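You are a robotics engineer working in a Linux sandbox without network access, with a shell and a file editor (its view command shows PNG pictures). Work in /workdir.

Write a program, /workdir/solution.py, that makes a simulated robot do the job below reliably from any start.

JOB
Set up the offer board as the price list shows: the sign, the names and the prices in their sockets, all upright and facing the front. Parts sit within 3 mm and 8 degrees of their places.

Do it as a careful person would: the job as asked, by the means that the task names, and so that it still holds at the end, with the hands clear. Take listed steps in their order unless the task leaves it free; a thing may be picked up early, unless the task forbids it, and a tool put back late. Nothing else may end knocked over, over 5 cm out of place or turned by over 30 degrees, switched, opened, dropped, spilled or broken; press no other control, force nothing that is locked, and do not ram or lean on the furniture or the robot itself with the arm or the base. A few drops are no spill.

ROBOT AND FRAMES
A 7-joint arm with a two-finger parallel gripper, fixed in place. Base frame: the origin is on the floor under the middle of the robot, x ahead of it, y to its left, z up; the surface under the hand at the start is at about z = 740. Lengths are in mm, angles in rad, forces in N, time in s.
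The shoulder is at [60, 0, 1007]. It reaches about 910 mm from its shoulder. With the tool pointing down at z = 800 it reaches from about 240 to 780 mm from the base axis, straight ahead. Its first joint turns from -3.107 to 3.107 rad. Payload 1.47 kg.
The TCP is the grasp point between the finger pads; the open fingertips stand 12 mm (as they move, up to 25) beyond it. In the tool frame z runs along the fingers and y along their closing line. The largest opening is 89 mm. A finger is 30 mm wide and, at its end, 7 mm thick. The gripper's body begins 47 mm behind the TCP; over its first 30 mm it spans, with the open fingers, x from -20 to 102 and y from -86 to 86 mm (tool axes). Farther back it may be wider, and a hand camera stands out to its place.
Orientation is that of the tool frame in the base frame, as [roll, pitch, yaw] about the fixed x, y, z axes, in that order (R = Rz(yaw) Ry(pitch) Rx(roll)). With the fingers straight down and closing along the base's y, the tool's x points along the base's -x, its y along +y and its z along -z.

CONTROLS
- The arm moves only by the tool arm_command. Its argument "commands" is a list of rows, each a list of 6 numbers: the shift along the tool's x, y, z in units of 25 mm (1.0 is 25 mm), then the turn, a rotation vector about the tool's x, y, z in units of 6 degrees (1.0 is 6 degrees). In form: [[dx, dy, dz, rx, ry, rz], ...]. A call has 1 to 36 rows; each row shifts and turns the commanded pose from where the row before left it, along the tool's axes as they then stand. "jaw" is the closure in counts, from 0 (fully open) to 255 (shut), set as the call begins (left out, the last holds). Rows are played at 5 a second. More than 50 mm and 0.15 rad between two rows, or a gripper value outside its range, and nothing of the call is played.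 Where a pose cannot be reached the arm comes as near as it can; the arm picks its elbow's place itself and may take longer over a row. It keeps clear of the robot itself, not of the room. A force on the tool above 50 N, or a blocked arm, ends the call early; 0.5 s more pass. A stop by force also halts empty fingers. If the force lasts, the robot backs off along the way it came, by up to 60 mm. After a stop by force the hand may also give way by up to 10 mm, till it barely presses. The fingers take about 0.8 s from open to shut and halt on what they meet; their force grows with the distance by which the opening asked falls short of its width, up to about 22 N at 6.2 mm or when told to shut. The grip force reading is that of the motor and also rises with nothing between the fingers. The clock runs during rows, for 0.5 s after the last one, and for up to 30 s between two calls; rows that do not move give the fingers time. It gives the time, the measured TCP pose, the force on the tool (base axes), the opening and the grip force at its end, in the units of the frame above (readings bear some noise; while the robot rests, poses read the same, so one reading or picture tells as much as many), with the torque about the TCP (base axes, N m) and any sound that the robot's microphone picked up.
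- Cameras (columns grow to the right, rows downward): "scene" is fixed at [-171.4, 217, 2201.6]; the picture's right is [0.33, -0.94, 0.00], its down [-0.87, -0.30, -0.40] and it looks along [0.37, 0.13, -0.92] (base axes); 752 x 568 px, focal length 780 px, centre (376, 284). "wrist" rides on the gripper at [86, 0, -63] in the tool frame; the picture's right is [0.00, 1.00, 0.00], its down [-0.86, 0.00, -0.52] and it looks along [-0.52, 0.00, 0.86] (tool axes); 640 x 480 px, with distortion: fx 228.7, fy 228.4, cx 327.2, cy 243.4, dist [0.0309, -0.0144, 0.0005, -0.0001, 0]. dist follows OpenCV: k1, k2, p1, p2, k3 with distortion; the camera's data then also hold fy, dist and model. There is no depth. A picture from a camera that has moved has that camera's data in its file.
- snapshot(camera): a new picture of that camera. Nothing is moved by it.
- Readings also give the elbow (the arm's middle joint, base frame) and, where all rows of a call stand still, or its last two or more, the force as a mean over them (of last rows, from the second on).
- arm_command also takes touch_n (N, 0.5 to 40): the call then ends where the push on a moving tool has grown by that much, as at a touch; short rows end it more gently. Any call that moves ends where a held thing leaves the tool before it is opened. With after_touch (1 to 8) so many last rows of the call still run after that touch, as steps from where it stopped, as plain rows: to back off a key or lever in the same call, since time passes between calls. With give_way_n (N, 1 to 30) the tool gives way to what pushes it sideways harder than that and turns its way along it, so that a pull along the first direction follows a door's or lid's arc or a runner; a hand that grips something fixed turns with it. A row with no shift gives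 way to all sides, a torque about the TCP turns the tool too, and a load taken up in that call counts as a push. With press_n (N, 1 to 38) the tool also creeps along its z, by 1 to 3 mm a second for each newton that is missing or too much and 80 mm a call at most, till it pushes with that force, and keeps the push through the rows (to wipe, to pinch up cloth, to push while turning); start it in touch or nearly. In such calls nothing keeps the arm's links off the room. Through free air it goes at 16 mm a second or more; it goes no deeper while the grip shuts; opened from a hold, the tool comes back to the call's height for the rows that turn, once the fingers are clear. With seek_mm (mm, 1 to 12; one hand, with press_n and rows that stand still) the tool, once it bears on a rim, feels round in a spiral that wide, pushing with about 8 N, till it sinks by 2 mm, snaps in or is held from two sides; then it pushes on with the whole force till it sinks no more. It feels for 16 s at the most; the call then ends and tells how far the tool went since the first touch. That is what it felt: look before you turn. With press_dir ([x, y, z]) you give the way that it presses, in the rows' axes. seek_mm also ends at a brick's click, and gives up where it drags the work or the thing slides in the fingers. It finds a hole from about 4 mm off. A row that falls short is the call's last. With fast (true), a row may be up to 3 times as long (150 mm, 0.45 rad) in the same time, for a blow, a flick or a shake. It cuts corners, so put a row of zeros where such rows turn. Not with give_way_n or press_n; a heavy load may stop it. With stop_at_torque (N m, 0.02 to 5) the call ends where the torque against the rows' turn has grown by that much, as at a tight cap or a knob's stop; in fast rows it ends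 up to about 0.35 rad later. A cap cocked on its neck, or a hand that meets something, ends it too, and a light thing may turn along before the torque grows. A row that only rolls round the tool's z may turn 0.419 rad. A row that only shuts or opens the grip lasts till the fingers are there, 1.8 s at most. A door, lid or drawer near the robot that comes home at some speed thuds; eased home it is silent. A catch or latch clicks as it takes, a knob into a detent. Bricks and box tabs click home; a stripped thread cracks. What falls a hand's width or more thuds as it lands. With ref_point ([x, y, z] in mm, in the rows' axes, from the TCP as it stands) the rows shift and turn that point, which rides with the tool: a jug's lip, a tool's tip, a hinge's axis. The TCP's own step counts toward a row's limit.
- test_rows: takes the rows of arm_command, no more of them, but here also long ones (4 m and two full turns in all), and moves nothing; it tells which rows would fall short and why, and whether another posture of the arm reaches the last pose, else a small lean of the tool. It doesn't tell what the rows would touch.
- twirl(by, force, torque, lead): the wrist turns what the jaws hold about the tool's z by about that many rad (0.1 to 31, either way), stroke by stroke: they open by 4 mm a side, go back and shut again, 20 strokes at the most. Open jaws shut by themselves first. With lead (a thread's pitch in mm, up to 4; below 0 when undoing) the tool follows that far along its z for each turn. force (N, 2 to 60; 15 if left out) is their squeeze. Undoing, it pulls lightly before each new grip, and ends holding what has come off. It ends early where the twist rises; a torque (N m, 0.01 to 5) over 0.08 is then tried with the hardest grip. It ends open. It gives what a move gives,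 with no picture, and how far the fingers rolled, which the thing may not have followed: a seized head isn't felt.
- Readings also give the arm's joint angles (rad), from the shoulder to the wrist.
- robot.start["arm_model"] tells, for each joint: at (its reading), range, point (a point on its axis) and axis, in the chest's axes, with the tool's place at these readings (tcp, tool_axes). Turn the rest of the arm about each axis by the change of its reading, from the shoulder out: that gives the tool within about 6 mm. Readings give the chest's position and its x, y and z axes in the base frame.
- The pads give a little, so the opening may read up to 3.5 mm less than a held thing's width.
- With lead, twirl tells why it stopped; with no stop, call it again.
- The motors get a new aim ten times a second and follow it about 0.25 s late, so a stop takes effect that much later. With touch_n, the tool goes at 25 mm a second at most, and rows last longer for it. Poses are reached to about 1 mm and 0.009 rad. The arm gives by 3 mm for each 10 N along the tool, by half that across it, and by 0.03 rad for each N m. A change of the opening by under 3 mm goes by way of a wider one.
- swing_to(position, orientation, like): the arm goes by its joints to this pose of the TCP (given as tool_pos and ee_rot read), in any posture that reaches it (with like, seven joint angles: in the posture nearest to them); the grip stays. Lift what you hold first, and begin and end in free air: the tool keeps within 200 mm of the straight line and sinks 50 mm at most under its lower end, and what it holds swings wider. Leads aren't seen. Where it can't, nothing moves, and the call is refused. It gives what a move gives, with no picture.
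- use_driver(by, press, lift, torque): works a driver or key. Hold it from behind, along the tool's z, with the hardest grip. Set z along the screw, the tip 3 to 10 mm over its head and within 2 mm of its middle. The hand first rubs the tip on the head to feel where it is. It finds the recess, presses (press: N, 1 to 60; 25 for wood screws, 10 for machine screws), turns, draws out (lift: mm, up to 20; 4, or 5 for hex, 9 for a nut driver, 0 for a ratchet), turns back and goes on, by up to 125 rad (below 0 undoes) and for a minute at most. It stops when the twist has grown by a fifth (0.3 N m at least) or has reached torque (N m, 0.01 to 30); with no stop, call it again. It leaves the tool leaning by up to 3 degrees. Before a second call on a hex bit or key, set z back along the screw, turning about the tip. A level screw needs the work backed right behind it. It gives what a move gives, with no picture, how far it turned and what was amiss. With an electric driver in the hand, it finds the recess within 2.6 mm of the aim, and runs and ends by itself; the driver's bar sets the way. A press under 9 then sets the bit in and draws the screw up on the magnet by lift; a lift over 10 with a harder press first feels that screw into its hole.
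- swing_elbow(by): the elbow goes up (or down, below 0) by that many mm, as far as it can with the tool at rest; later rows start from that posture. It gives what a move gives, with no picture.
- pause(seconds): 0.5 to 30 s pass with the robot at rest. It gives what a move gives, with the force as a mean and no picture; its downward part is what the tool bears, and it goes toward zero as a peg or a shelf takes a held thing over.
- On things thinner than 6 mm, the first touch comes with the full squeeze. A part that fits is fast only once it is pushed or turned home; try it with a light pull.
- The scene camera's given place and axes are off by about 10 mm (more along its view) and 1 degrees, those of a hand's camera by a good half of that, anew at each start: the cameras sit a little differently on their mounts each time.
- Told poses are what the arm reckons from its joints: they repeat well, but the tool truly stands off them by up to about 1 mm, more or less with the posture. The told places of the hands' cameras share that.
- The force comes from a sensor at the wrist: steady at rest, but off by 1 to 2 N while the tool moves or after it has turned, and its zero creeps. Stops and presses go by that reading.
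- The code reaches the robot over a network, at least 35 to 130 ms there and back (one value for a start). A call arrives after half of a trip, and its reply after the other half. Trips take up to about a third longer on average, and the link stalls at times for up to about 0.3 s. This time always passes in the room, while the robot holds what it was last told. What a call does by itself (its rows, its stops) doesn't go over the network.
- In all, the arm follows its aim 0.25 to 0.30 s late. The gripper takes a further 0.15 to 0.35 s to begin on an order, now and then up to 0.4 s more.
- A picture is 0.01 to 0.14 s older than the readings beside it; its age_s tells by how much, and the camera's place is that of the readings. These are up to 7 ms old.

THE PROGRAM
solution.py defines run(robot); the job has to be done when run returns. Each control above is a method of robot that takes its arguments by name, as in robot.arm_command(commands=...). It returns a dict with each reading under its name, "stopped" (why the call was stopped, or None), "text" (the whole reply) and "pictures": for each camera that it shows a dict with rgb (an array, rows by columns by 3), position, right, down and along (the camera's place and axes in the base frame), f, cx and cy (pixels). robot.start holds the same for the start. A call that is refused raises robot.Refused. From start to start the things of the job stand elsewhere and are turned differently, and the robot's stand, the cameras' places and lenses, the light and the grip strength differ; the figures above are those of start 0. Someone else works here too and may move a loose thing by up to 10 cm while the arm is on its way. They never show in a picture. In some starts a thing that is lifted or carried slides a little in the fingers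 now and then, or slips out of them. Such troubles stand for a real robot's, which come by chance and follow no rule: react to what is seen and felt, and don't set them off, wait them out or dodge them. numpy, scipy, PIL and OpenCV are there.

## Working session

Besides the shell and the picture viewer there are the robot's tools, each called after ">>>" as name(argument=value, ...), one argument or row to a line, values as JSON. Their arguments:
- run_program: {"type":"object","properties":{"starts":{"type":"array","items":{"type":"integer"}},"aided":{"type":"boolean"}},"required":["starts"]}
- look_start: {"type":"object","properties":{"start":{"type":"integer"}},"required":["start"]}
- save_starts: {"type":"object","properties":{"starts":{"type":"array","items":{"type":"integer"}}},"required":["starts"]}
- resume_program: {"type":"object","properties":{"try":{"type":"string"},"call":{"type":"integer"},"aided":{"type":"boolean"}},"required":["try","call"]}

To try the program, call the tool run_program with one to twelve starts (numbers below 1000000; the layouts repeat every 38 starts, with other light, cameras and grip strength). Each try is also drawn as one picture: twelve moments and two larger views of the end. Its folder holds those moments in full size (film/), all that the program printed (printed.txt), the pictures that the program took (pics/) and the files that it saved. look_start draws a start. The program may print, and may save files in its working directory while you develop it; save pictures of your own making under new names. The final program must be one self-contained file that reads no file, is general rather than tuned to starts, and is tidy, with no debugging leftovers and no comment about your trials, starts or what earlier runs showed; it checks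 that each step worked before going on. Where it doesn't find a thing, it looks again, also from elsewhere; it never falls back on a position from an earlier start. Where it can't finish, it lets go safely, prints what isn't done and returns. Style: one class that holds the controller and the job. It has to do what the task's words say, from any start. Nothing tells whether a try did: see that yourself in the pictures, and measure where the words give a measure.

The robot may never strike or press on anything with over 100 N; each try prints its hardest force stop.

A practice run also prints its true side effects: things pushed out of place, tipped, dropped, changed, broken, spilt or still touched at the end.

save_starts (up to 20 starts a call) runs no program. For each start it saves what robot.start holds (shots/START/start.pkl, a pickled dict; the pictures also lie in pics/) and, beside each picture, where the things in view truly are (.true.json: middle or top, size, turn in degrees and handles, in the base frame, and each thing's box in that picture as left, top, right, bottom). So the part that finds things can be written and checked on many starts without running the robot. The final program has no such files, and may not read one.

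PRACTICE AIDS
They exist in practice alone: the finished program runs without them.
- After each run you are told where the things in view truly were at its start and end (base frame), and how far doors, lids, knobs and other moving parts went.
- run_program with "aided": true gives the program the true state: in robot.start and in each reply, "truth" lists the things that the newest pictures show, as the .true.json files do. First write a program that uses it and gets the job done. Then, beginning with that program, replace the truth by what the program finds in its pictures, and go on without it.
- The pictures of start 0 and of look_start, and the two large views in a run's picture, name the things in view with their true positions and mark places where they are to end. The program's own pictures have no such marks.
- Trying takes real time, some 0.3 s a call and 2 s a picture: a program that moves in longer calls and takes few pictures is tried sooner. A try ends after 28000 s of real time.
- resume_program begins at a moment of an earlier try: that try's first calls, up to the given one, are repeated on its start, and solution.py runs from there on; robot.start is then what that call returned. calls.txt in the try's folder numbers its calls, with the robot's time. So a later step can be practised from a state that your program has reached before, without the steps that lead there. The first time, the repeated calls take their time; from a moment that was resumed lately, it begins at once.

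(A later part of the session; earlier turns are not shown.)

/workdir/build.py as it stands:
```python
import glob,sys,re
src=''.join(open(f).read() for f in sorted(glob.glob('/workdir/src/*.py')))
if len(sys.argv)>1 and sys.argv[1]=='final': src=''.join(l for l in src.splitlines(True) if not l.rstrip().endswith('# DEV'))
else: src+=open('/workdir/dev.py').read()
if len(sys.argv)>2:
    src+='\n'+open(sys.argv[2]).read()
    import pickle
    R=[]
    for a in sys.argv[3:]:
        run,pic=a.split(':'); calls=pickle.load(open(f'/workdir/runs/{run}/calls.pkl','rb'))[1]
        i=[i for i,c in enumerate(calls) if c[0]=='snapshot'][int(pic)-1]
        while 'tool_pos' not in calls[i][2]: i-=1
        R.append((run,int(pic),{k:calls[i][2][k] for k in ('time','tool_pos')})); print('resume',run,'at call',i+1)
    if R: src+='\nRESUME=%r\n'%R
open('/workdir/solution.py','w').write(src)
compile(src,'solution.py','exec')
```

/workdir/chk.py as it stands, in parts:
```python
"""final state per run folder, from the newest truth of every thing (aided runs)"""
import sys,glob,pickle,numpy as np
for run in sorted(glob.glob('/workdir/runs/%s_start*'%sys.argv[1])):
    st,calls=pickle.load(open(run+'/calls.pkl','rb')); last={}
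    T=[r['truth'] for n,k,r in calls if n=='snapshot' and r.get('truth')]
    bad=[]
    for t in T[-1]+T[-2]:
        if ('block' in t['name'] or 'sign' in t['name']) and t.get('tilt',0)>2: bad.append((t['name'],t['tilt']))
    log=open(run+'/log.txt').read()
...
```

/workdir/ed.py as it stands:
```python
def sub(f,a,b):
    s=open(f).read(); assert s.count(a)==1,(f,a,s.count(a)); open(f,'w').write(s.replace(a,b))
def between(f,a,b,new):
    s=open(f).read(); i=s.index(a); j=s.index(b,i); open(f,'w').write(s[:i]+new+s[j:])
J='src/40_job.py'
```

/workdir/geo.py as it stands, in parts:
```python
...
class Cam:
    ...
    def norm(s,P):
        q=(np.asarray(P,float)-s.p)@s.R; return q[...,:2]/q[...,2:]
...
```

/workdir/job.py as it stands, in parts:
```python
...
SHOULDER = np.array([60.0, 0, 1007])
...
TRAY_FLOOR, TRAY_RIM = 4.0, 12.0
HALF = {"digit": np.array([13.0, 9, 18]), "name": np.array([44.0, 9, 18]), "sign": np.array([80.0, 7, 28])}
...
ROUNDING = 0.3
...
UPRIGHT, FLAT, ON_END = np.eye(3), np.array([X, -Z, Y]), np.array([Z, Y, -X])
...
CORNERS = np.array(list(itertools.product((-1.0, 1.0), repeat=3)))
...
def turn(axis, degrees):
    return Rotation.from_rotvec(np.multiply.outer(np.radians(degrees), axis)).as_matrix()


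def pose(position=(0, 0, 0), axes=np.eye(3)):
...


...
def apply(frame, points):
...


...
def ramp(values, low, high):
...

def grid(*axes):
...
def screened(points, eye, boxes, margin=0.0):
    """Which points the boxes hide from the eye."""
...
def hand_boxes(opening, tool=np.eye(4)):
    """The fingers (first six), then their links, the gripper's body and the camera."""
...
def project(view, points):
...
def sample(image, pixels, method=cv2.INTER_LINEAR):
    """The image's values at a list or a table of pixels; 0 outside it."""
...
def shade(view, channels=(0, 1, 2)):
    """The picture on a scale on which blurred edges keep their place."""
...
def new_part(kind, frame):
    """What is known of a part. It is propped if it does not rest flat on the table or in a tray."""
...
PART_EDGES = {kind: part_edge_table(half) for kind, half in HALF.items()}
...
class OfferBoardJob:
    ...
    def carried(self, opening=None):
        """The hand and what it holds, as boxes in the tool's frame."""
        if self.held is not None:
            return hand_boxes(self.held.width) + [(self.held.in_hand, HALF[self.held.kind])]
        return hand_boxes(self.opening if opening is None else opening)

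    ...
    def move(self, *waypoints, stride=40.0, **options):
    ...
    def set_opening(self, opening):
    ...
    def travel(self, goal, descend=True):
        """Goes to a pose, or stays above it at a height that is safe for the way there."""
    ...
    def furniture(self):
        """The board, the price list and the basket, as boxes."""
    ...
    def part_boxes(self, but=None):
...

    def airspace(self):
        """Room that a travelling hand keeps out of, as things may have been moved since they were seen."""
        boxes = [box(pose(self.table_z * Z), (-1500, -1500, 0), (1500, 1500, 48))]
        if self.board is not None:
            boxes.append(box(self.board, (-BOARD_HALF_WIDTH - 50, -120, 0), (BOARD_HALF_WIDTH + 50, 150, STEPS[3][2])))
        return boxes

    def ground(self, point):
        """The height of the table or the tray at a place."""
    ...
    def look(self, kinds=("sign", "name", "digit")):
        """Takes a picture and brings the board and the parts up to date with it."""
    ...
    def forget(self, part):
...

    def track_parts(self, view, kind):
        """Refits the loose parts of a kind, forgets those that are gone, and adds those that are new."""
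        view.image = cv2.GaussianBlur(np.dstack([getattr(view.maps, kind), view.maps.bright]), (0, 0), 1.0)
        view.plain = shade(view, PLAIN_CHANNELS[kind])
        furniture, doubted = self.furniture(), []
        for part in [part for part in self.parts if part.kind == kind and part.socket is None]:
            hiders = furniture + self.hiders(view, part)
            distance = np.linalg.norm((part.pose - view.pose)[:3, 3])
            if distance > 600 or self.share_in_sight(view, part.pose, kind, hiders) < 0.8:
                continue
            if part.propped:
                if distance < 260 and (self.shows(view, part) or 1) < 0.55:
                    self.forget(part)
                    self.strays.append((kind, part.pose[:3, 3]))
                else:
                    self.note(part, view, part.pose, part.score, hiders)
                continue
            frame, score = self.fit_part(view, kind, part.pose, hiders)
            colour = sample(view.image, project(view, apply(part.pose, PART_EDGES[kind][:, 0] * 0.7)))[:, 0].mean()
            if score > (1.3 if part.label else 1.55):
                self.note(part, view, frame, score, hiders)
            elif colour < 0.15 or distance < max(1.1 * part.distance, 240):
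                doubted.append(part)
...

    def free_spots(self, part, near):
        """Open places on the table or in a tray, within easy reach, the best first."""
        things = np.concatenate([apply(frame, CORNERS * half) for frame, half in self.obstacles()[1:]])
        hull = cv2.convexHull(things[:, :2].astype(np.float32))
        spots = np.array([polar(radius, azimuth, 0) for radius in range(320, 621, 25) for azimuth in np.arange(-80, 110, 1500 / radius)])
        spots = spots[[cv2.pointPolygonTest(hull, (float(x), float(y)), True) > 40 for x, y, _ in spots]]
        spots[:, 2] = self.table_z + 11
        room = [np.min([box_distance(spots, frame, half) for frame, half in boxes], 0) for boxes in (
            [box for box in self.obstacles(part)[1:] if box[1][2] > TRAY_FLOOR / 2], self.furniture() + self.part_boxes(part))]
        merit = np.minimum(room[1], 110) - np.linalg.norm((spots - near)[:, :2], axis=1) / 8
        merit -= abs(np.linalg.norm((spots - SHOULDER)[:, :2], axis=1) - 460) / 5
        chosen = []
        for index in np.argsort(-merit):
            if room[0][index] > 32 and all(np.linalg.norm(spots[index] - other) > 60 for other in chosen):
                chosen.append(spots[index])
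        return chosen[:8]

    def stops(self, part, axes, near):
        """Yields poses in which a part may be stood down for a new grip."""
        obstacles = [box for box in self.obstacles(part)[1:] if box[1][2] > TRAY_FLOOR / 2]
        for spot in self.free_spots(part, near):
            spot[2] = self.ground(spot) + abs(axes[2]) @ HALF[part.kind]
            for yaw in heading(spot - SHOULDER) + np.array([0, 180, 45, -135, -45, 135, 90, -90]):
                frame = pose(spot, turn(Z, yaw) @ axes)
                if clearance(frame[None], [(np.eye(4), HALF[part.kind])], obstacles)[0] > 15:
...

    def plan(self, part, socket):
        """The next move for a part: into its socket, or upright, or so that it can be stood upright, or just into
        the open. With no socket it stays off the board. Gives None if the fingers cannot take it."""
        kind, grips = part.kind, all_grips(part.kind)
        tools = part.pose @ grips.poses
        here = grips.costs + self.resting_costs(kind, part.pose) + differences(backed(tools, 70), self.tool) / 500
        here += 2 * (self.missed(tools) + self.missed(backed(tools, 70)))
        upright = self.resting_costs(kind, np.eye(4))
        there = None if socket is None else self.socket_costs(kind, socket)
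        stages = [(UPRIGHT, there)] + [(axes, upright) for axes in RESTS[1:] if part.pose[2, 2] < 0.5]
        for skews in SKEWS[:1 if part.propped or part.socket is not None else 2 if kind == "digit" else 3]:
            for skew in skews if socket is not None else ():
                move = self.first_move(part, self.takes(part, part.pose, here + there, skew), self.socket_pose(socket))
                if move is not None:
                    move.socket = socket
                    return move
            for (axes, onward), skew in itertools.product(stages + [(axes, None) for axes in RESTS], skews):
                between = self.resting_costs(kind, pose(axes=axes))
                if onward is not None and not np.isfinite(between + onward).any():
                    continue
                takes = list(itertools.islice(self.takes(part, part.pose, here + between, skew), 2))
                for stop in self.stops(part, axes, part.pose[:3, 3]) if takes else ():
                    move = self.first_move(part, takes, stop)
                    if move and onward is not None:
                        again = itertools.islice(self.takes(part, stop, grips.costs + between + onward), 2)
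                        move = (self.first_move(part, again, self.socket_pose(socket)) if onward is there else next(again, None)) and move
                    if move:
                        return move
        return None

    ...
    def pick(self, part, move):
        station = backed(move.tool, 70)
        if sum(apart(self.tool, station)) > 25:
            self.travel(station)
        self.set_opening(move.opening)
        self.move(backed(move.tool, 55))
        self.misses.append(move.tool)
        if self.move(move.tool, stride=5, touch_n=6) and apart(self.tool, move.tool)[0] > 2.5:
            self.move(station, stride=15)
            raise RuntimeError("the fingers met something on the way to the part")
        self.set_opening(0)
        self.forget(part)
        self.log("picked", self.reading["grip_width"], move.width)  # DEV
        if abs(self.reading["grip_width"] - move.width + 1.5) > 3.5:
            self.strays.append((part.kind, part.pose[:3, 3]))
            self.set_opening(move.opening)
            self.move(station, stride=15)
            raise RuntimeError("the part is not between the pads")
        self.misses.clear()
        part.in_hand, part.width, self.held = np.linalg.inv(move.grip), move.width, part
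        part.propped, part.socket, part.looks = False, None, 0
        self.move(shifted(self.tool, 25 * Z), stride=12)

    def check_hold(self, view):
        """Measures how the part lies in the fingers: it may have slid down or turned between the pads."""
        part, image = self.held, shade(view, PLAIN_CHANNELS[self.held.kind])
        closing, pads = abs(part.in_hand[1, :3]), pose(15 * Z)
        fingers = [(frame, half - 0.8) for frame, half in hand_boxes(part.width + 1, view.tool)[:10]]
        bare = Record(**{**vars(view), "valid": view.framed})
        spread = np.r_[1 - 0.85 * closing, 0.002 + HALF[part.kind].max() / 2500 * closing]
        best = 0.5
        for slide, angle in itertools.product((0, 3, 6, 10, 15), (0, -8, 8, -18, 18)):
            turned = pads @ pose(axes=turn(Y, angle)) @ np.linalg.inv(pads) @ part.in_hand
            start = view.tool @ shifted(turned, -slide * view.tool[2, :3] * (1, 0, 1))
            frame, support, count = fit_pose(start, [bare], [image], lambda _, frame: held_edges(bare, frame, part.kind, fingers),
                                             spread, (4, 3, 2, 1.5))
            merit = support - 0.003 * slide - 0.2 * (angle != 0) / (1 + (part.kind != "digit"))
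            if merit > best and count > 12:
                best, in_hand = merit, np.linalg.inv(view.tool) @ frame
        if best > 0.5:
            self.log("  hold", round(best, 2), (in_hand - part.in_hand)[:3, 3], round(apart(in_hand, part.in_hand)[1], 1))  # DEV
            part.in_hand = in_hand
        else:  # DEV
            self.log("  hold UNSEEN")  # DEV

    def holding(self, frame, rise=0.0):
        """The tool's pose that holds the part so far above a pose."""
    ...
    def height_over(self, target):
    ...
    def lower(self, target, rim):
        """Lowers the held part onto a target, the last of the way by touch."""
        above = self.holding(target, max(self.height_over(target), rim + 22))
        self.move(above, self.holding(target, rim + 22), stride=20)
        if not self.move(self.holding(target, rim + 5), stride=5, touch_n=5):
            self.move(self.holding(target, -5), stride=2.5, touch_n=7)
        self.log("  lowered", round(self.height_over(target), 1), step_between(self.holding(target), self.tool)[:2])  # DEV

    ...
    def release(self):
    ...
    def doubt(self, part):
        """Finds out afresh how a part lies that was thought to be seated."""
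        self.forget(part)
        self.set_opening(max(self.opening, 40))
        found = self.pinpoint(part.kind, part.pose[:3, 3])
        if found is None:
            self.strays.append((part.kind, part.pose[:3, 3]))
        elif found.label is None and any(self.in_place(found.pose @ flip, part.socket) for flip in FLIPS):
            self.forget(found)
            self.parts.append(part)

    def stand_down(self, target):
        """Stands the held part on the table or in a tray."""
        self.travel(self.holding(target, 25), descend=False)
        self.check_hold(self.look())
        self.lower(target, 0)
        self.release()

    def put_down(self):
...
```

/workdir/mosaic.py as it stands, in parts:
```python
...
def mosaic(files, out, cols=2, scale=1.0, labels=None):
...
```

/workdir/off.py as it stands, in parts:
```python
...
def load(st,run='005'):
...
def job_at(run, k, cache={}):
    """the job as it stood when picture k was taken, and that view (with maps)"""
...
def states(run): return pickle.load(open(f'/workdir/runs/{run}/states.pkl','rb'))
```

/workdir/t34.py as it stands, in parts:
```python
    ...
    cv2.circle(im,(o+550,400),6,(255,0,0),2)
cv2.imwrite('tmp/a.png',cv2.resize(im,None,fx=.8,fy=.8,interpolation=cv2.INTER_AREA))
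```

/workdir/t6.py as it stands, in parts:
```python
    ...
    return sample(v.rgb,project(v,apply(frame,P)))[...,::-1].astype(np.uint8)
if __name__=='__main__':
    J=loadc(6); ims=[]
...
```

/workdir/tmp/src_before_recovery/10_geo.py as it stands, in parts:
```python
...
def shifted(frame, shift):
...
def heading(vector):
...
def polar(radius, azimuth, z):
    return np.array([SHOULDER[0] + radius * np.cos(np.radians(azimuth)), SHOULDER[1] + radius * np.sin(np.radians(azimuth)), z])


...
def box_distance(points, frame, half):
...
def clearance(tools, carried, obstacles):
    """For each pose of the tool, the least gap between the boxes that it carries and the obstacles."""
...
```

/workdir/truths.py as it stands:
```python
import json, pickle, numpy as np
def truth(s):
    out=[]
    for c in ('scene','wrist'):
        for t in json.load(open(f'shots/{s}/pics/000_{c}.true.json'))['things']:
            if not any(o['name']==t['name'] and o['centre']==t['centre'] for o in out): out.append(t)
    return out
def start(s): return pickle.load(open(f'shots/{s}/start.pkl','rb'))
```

```bash
cd /workdir && cat > t37.py <<'E'
from off import *
def likely_holds(view, image, part, fingers):
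    """Poses in the hand, slid and turned any way between the pads, whose outlines best match the picture."""
    cells, eye = grid(range(-130, 131), [0], range(-80, 181)), view.pose[:3, 3]
    evidence = 0
    for side in (-1, 1):
        points = apply(view.tool, cells + side * (part.width / 2 - ROUNDING) * Y + part.in_hand[1, 3] * Y)
        pixels = project(view, points)
        left, right = (sample(image, (pixels + (way, 0)).reshape(261, 261, 2)).reshape(len(cells), -1) for way in (-1, 1))
        contrast = np.linalg.norm(left - right, axis=1) / np.linalg.norm(left + right + 0.06, axis=1)
        seen = (sample(view.valid, pixels.reshape(261, 261, 2)).ravel() > 0.99) & ~screened(points, eye, fingers)
        evidence = evidence + (ramp(contrast, 0.05, 0.25) - 0.5) * seen
    evidence = evidence.reshape(261, 261)
    x, z, angle = grid(range(-30, 31, 2), range(-10, 41, 2), range(-90, 91, 5)).T
    pads = pose(15 * Z)
    frames = pads @ pose(axes=turn(Y, angle)) @ pose(np.c_[x, 0 * x, z] - 15 * Z) @ part.in_hand
    table = PART_EDGES[part.kind]
    closing = part.in_hand[1, :3]
    table = table[(table[:, 2:] @ closing).max(1) > 0.9]
    normals = table[:, 2:].sum(1) - closing
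    points = frames[:, None, :3, 3] + table[:, 0] @ np.swapaxes(frames[:, :3, :3], 1, 2)
    way = apply(np.linalg.inv(view.tool), eye) - points
    weight = np.maximum(np.sum(normals @ np.swapaxes(frames[:, :3, :3], 1, 2) * way, 2), 0) / np.sum(way ** 2, 2)
    scores = np.sum(sample(evidence, points[..., [2, 0]] + (80, 130)) * weight, 1)
    o=np.argsort(-scores)[:8]
    return frames[o], np.c_[x,z,angle,scores*100][o], evidence
if __name__=='__main__':
  ims=[]
  for k in (58,59,60,61,63,64,74):
    J,v=job_at('016_start0',k); part=J.held; image=shade(v)
    fingers = [(frame, half - 0.8) for frame, half in hand_boxes(part.width + 1, v.tool)[:10]]
    bare = Record(**{**vars(v), "valid": v.framed})
    t=time.time(); F,info,ev=likely_holds(bare,image,part,fingers)
    tr=[t for t in v.truth if 'sign' in t['name']][0]
    print(k,'%.1fs'%(time.time()-t),'true',apply(np.linalg.inv(v.tool),tr['centre']),tr['tilt'],'found',F[0][:3,3]); print(info[:4])
    ims.append(cv2.cvtColor(((ev+1)*127).astype(np.uint8).T,cv2.COLOR_GRAY2BGR))
  mosaic(ims,'tmp/a.png',4,1.5,list(range(len(ims))))
E
python t37.py
```

```text
58 0.3s true [-30.64  -0.49  11.74] 73 found [45.85  0.   -1.7 ]
[[ 28.    40.    75.    -0.1 ]
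 [ 30.    40.    75.    -0.11]
 [ 26.    40.    75.    -0.27]
 [-26.    20.   -85.    -0.99]]
59 0.3s true [-30.22   0.45  12.55] 74 found [-14.08   0.    14.22]
[[ -2.    14.   -85.     0.62]
 [-26.    10.   -80.     0.6 ]
 [-14.    16.   -85.     0.48]
 [-28.    14.   -85.     0.47]]
60 0.2s true [-30.75  -0.28  10.85] 74 found [26.    0.   54.96]
[[26.   40.    0.    0.36]
 [26.   38.    0.    0.31]
 [28.   40.    0.    0.24]
 [24.   40.    0.    0.22]]
61 0.2s true [-31.34   0.12  11.48] 73 found [45.85  0.   -1.7 ]
[[28.   40.   75.   -0.11]
 [30.   40.   75.   -0.12]
 [26.   40.   75.   -0.29]
 [30.   32.   70.   -0.37]]
63 0.3s true [-30.37  -0.09  10.56] 75 found [38.93  0.    1.5 ]
[[26.   32.   70.    1.28]
 [28.   38.    0.    0.94]
 [26.   38.    0.    0.89]
 [30.   38.    0.    0.69]]
64 0.2s true [-30.22  -0.03  11.17] 17 found [-37.09   0.     0.09]
[[-24.    32.   -75.     4.43]
 [  2.    32.   -75.     4.16]
 [-24.    30.   -70.     4.06]
 [-10.    32.   -75.     4.02]]
74 0.2s true [ 0.89  0.03 15.2 ] 0 found [ 12.26   0.   -13.04]
[[30.   -6.   55.    0.19]
 [30.   40.   75.    0.  ]
 [26.   40.   75.    0.  ]
 [28.   40.   75.    0.  ]]
```

View /workdir/tmp/a.png

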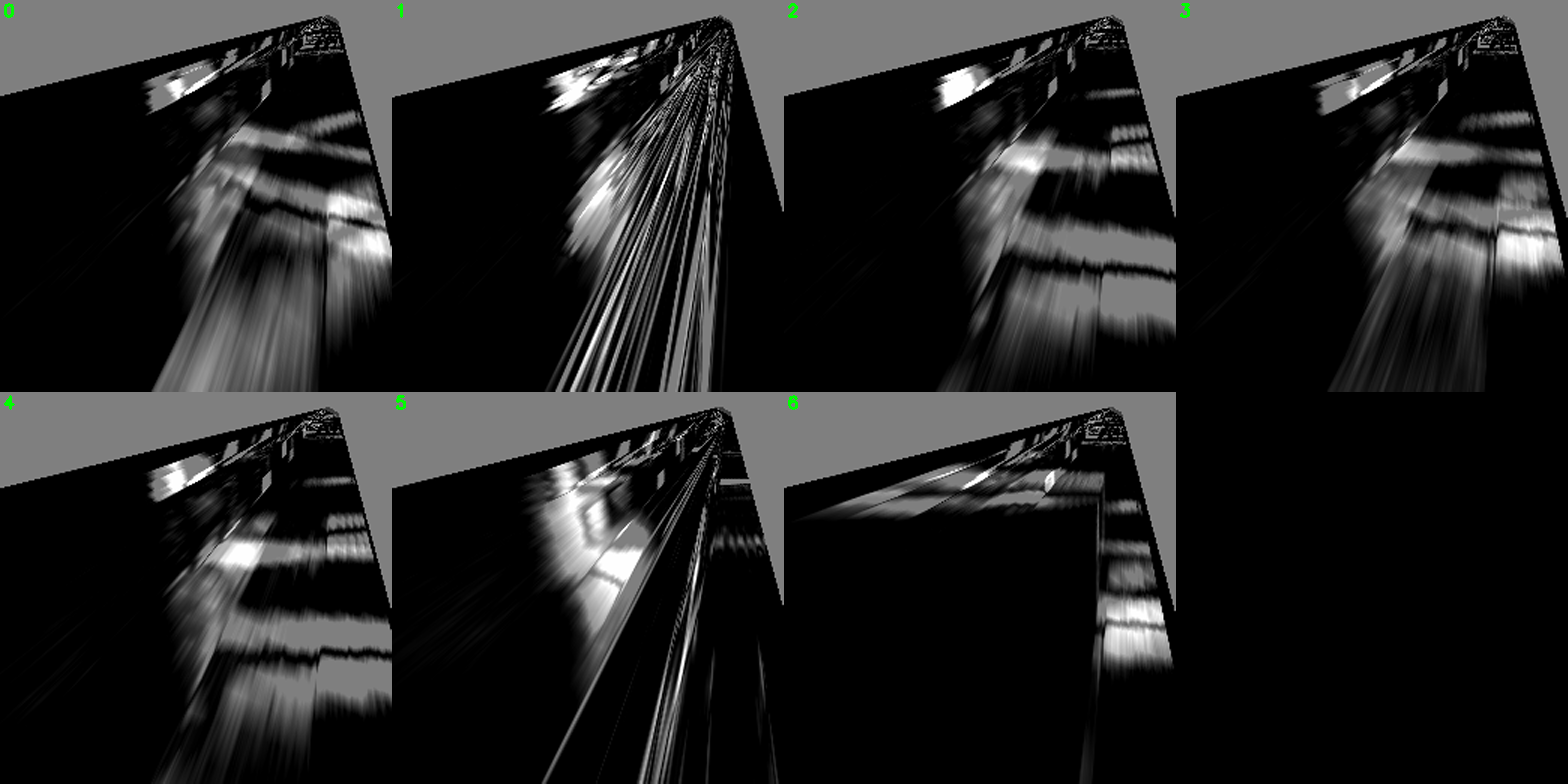

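```bash
cd /workdir && cat > t38.py <<'E'
from off import *
import os
for run in sorted(glob.glob('runs/01[56]_start*')):
    run=os.path.basename(run); S=states(run); st=pickle.load(open(f'runs/{run}/calls.pkl','rb'))[0]
    out=[]
    for k in (14,len(S)-6):
        J=OfferBoardJob(types.SimpleNamespace(start=st)); vars(J).update(S[k])
        for kind in ('name','sign'):
            p=new_part(kind,np.eye(4)); 
            out.append([len(list(J.stops(p,axes,J.board[:3,3]))) for axes in (UPRIGHT,FLAT)])
    print(run,out)
E
python t38.py
```

```text
015_start18 [[26, 18], [12, 6], [26, 18], [10, 2]]
015_start19 [[34, 22], [18, 10], [26, 20], [8, 4]]
015_start22 [[14, 10], [4, 0], [12, 4], [2, 0]]
015_start33 [[10, 2], [2, 0], [12, 2], [0, 0]]
015_start6 [[22, 20], [0, 0], [50, 44], [28, 26]]
015_start7 [[14, 8], [6, 2], [40, 34], [26, 18]]
016_start0 [[16, 10], [2, 0], [18, 10], [0, 0]]
016_start1 [[6, 4], [2, 0], [12, 6], [2, 0]]
016_start10 [[12, 2], [2, 0], [26, 20], [6, 2]]
016_start11 [[2, 0], [0, 0], [14, 10], [6, 0]]
016_start12 [[26, 24], [6, 4], [16, 6], [2, 0]]
016_start2 [[12, 0], [6, 0], [8, 4], [0, 0]]
016_start4 [[32, 16], [6, 2], [28, 16], [8, 4]]
016_start5 [[8, 4], [0, 0], [20, 12], [6, 0]]
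016_start8 [[18, 10], [2, 0], [10, 2], [0, 0]]
016_start9 [[14, 12], [2, 0], [20, 8], [0, 0]]
```

```bash
cd /workdir && cat > e_.py <<'E'
from ed import *
between(J,'    def free_spots(self, part, near):','    def plan(self, part, socket):','''    def free_spots(self, part, near):
        """Open places on the table or in a tray, within easy reach, the best first."""
        things = np.concatenate([apply(frame, CORNERS * half) for frame, half in self.obstacles()[1:]])
        hull = cv2.convexHull(things[:, :2].astype(np.float32))
        spots = np.concatenate([polar(radius, np.arange(-80, 110, 1500 / radius), self.table_z + 11) for radius in range(320, 621, 25)])
        spots = spots[[cv2.pointPolygonTest(hull, (float(x), float(y)), True) > 40 for x, y, _ in spots]]
        room = [np.min([box_distance(spots, frame, half) for frame, half in boxes], 0)
                for boxes in (self.raised(part), self.furniture() + self.part_boxes(part))]
        merit = np.minimum(room[1], 110) - np.linalg.norm((spots - near)[:, :2], axis=1) / 8
        merit -= abs(np.linalg.norm((spots - SHOULDER)[:, :2], axis=1) - 460) / 5
        return spots[[index for index in np.argsort(-merit) if room[0][index] > 32]]

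    def stops(self, part, axes, near):
        """Yields poses in which a part may be stood down for a new grip."""
        obstacles, used = self.raised(part), []
        for spot in self.free_spots(part, near):
            if len(used) < 8 and all(np.linalg.norm(spot - other) > 60 for other in used):
                yaws = heading(spot - SHOULDER) + np.array([0, 180, 45, -135, -45, 135, 90, -90])
                frames = pose((*spot[:2], self.ground(spot) + abs(axes[2]) @ HALF[part.kind]), turn(Z, yaws) @ axes)
                frames = frames[clearance(frames, [(np.eye(4), HALF[part.kind])], obstacles) > 15]
                used += [spot] * bool(len(frames))
                yield from frames

''')
sub(J,'''    def airspace(self):''','''    def raised(self, but=None):
        """The obstacles that stand up from the table and from the floors of the trays."""
        return [(frame, half) for frame, half in self.obstacles(but)[1:] if half[2] > TRAY_FLOOR / 2]

    def airspace(self):''')
sub('src/10_geo.py','''    return np.array([SHOULDER[0] + radius * np.cos(np.radians(azimuth)), SHOULDER[1] + radius * np.sin(np.radians(azimuth)), z])''',
'''    return radius * turn(Z, azimuth) @ X + (*SHOULDER[:2], z)''')
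sub(J,'''        """The hand and what it holds, as boxes in the tool's frame."""
        if self.held is not None:
            return hand_boxes(self.held.width) + [(self.held.in_hand, HALF[self.held.kind])]
''','''        """The hand and what it holds, as boxes in the tool's frame. A part may slide down by half its height."""
        if self.held is not None:
            half = HALF[self.held.kind]
            return hand_boxes(self.held.width) + [(shifted(self.held.in_hand, slide * Z), half) for slide in (0, half[2])]
''')
sub(J,'itertools.product((0, 3, 6, 10, 15), (0, -8, 8, -18, 18))','itertools.product((0, 3, 6, 10, 15, 21, 28), (0, -8, 8, -18, 18))')
sub(J,'''        """Lowers the held part onto a target, the last of the way by touch."""
        above = self.holding(target, max(self.height_over(target), rim + 22))
        self.move(above, self.holding(target, rim + 22), stride=20)
''','''        """Lowers the held part onto a target by touch."""
        self.move(self.holding(target, max(self.height_over(target), rim + 22)), stride=20)
''')
sub(J,'''        """Stands the held part on the table or in a tray."""
        self.travel(self.holding(target, 25), descend=False)
        self.check_hold(self.look())
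        self.lower(target, 0)
        self.release()
''','''        """Stands the held part on the table or in a tray. If it does not land as expected, it is looked for anew."""
        self.travel(self.holding(target, 25), descend=False)
        self.check_hold(self.look())
        self.lower(target, 0)
        landed = abs(self.height_over(target)) < 5
        part = self.release()
        if not landed:
            self.lose(part)
''')
sub(J,'''    def track_parts(self, view, kind):''','''    def lose(self, part):
        """Forgets a part and marks its place to be searched."""
        self.forget(part)
        self.strays.append((part.kind, part.pose[:3, 3]))

    def track_parts(self, view, kind):''')
sub(J,'''                    self.forget(part)
                    self.strays.append((kind, part.pose[:3, 3]))
''','''                    self.lose(part)
''')
sub(J,'''            self.strays.append((part.kind, part.pose[:3, 3]))
            self.set_opening(move.opening)''','''            self.lose(part)
            self.set_opening(move.opening)''')
sub(J,'''        if found is None:
            self.strays.append((part.kind, part.pose[:3, 3]))''','''        if found is None:
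            self.lose(part)''')
sub(J,'''        self.forget(part)
        self.strays.append((part.kind, part.pose[:3, 3] + (self.tool - first)[:3, 3] * (1, 1, 0)))
''','''        part.pose = shifted(part.pose, (self.tool - first)[:3, 3] * (1, 1, 0))
        self.lose(part)
''')
E
python e_.py && time python t38.py
```

```text
015_start18 [[28, 22], [16, 6], [34, 22], [12, 4]]
015_start19 [[36, 32], [24, 10], [32, 22], [12, 6]]
015_start22 [[26, 12], [6, 2], [26, 14], [4, 0]]
015_start33 [[20, 6], [6, 0], [16, 8], [6, 0]]
015_start6 [[36, 46], [26, 8], [50, 56], [36, 34]]
015_start7 [[30, 18], [8, 2], [44, 36], [30, 18]]
016_start0 [[22, 16], [2, 0], [22, 16], [4, 0]]
016_start1 [[8, 6], [4, 0], [12, 8], [4, 0]]
016_start10 [[16, 10], [4, 0], [32, 26], [10, 4]]
016_start11 [[4, 2], [2, 0], [16, 14], [8, 0]]
016_start12 [[32, 24], [10, 4], [22, 10], [8, 0]]
016_start2 [[16, 6], [12, 0], [18, 8], [2, 0]]
016_start4 [[38, 34], [14, 2], [38, 36], [26, 16]]
016_start5 [[16, 10], [6, 0], [24, 20], [14, 0]]
016_start8 [[20, 16], [6, 0], [14, 6], [6, 0]]
016_start9 [[26, 18], [8, 0], [24, 22], [14, 0]]
real	0m2.454s
user	0m2.398s
sys	0m0.240s
```

```bash
cd /workdir && python build.py
```

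```text
(no output)
```

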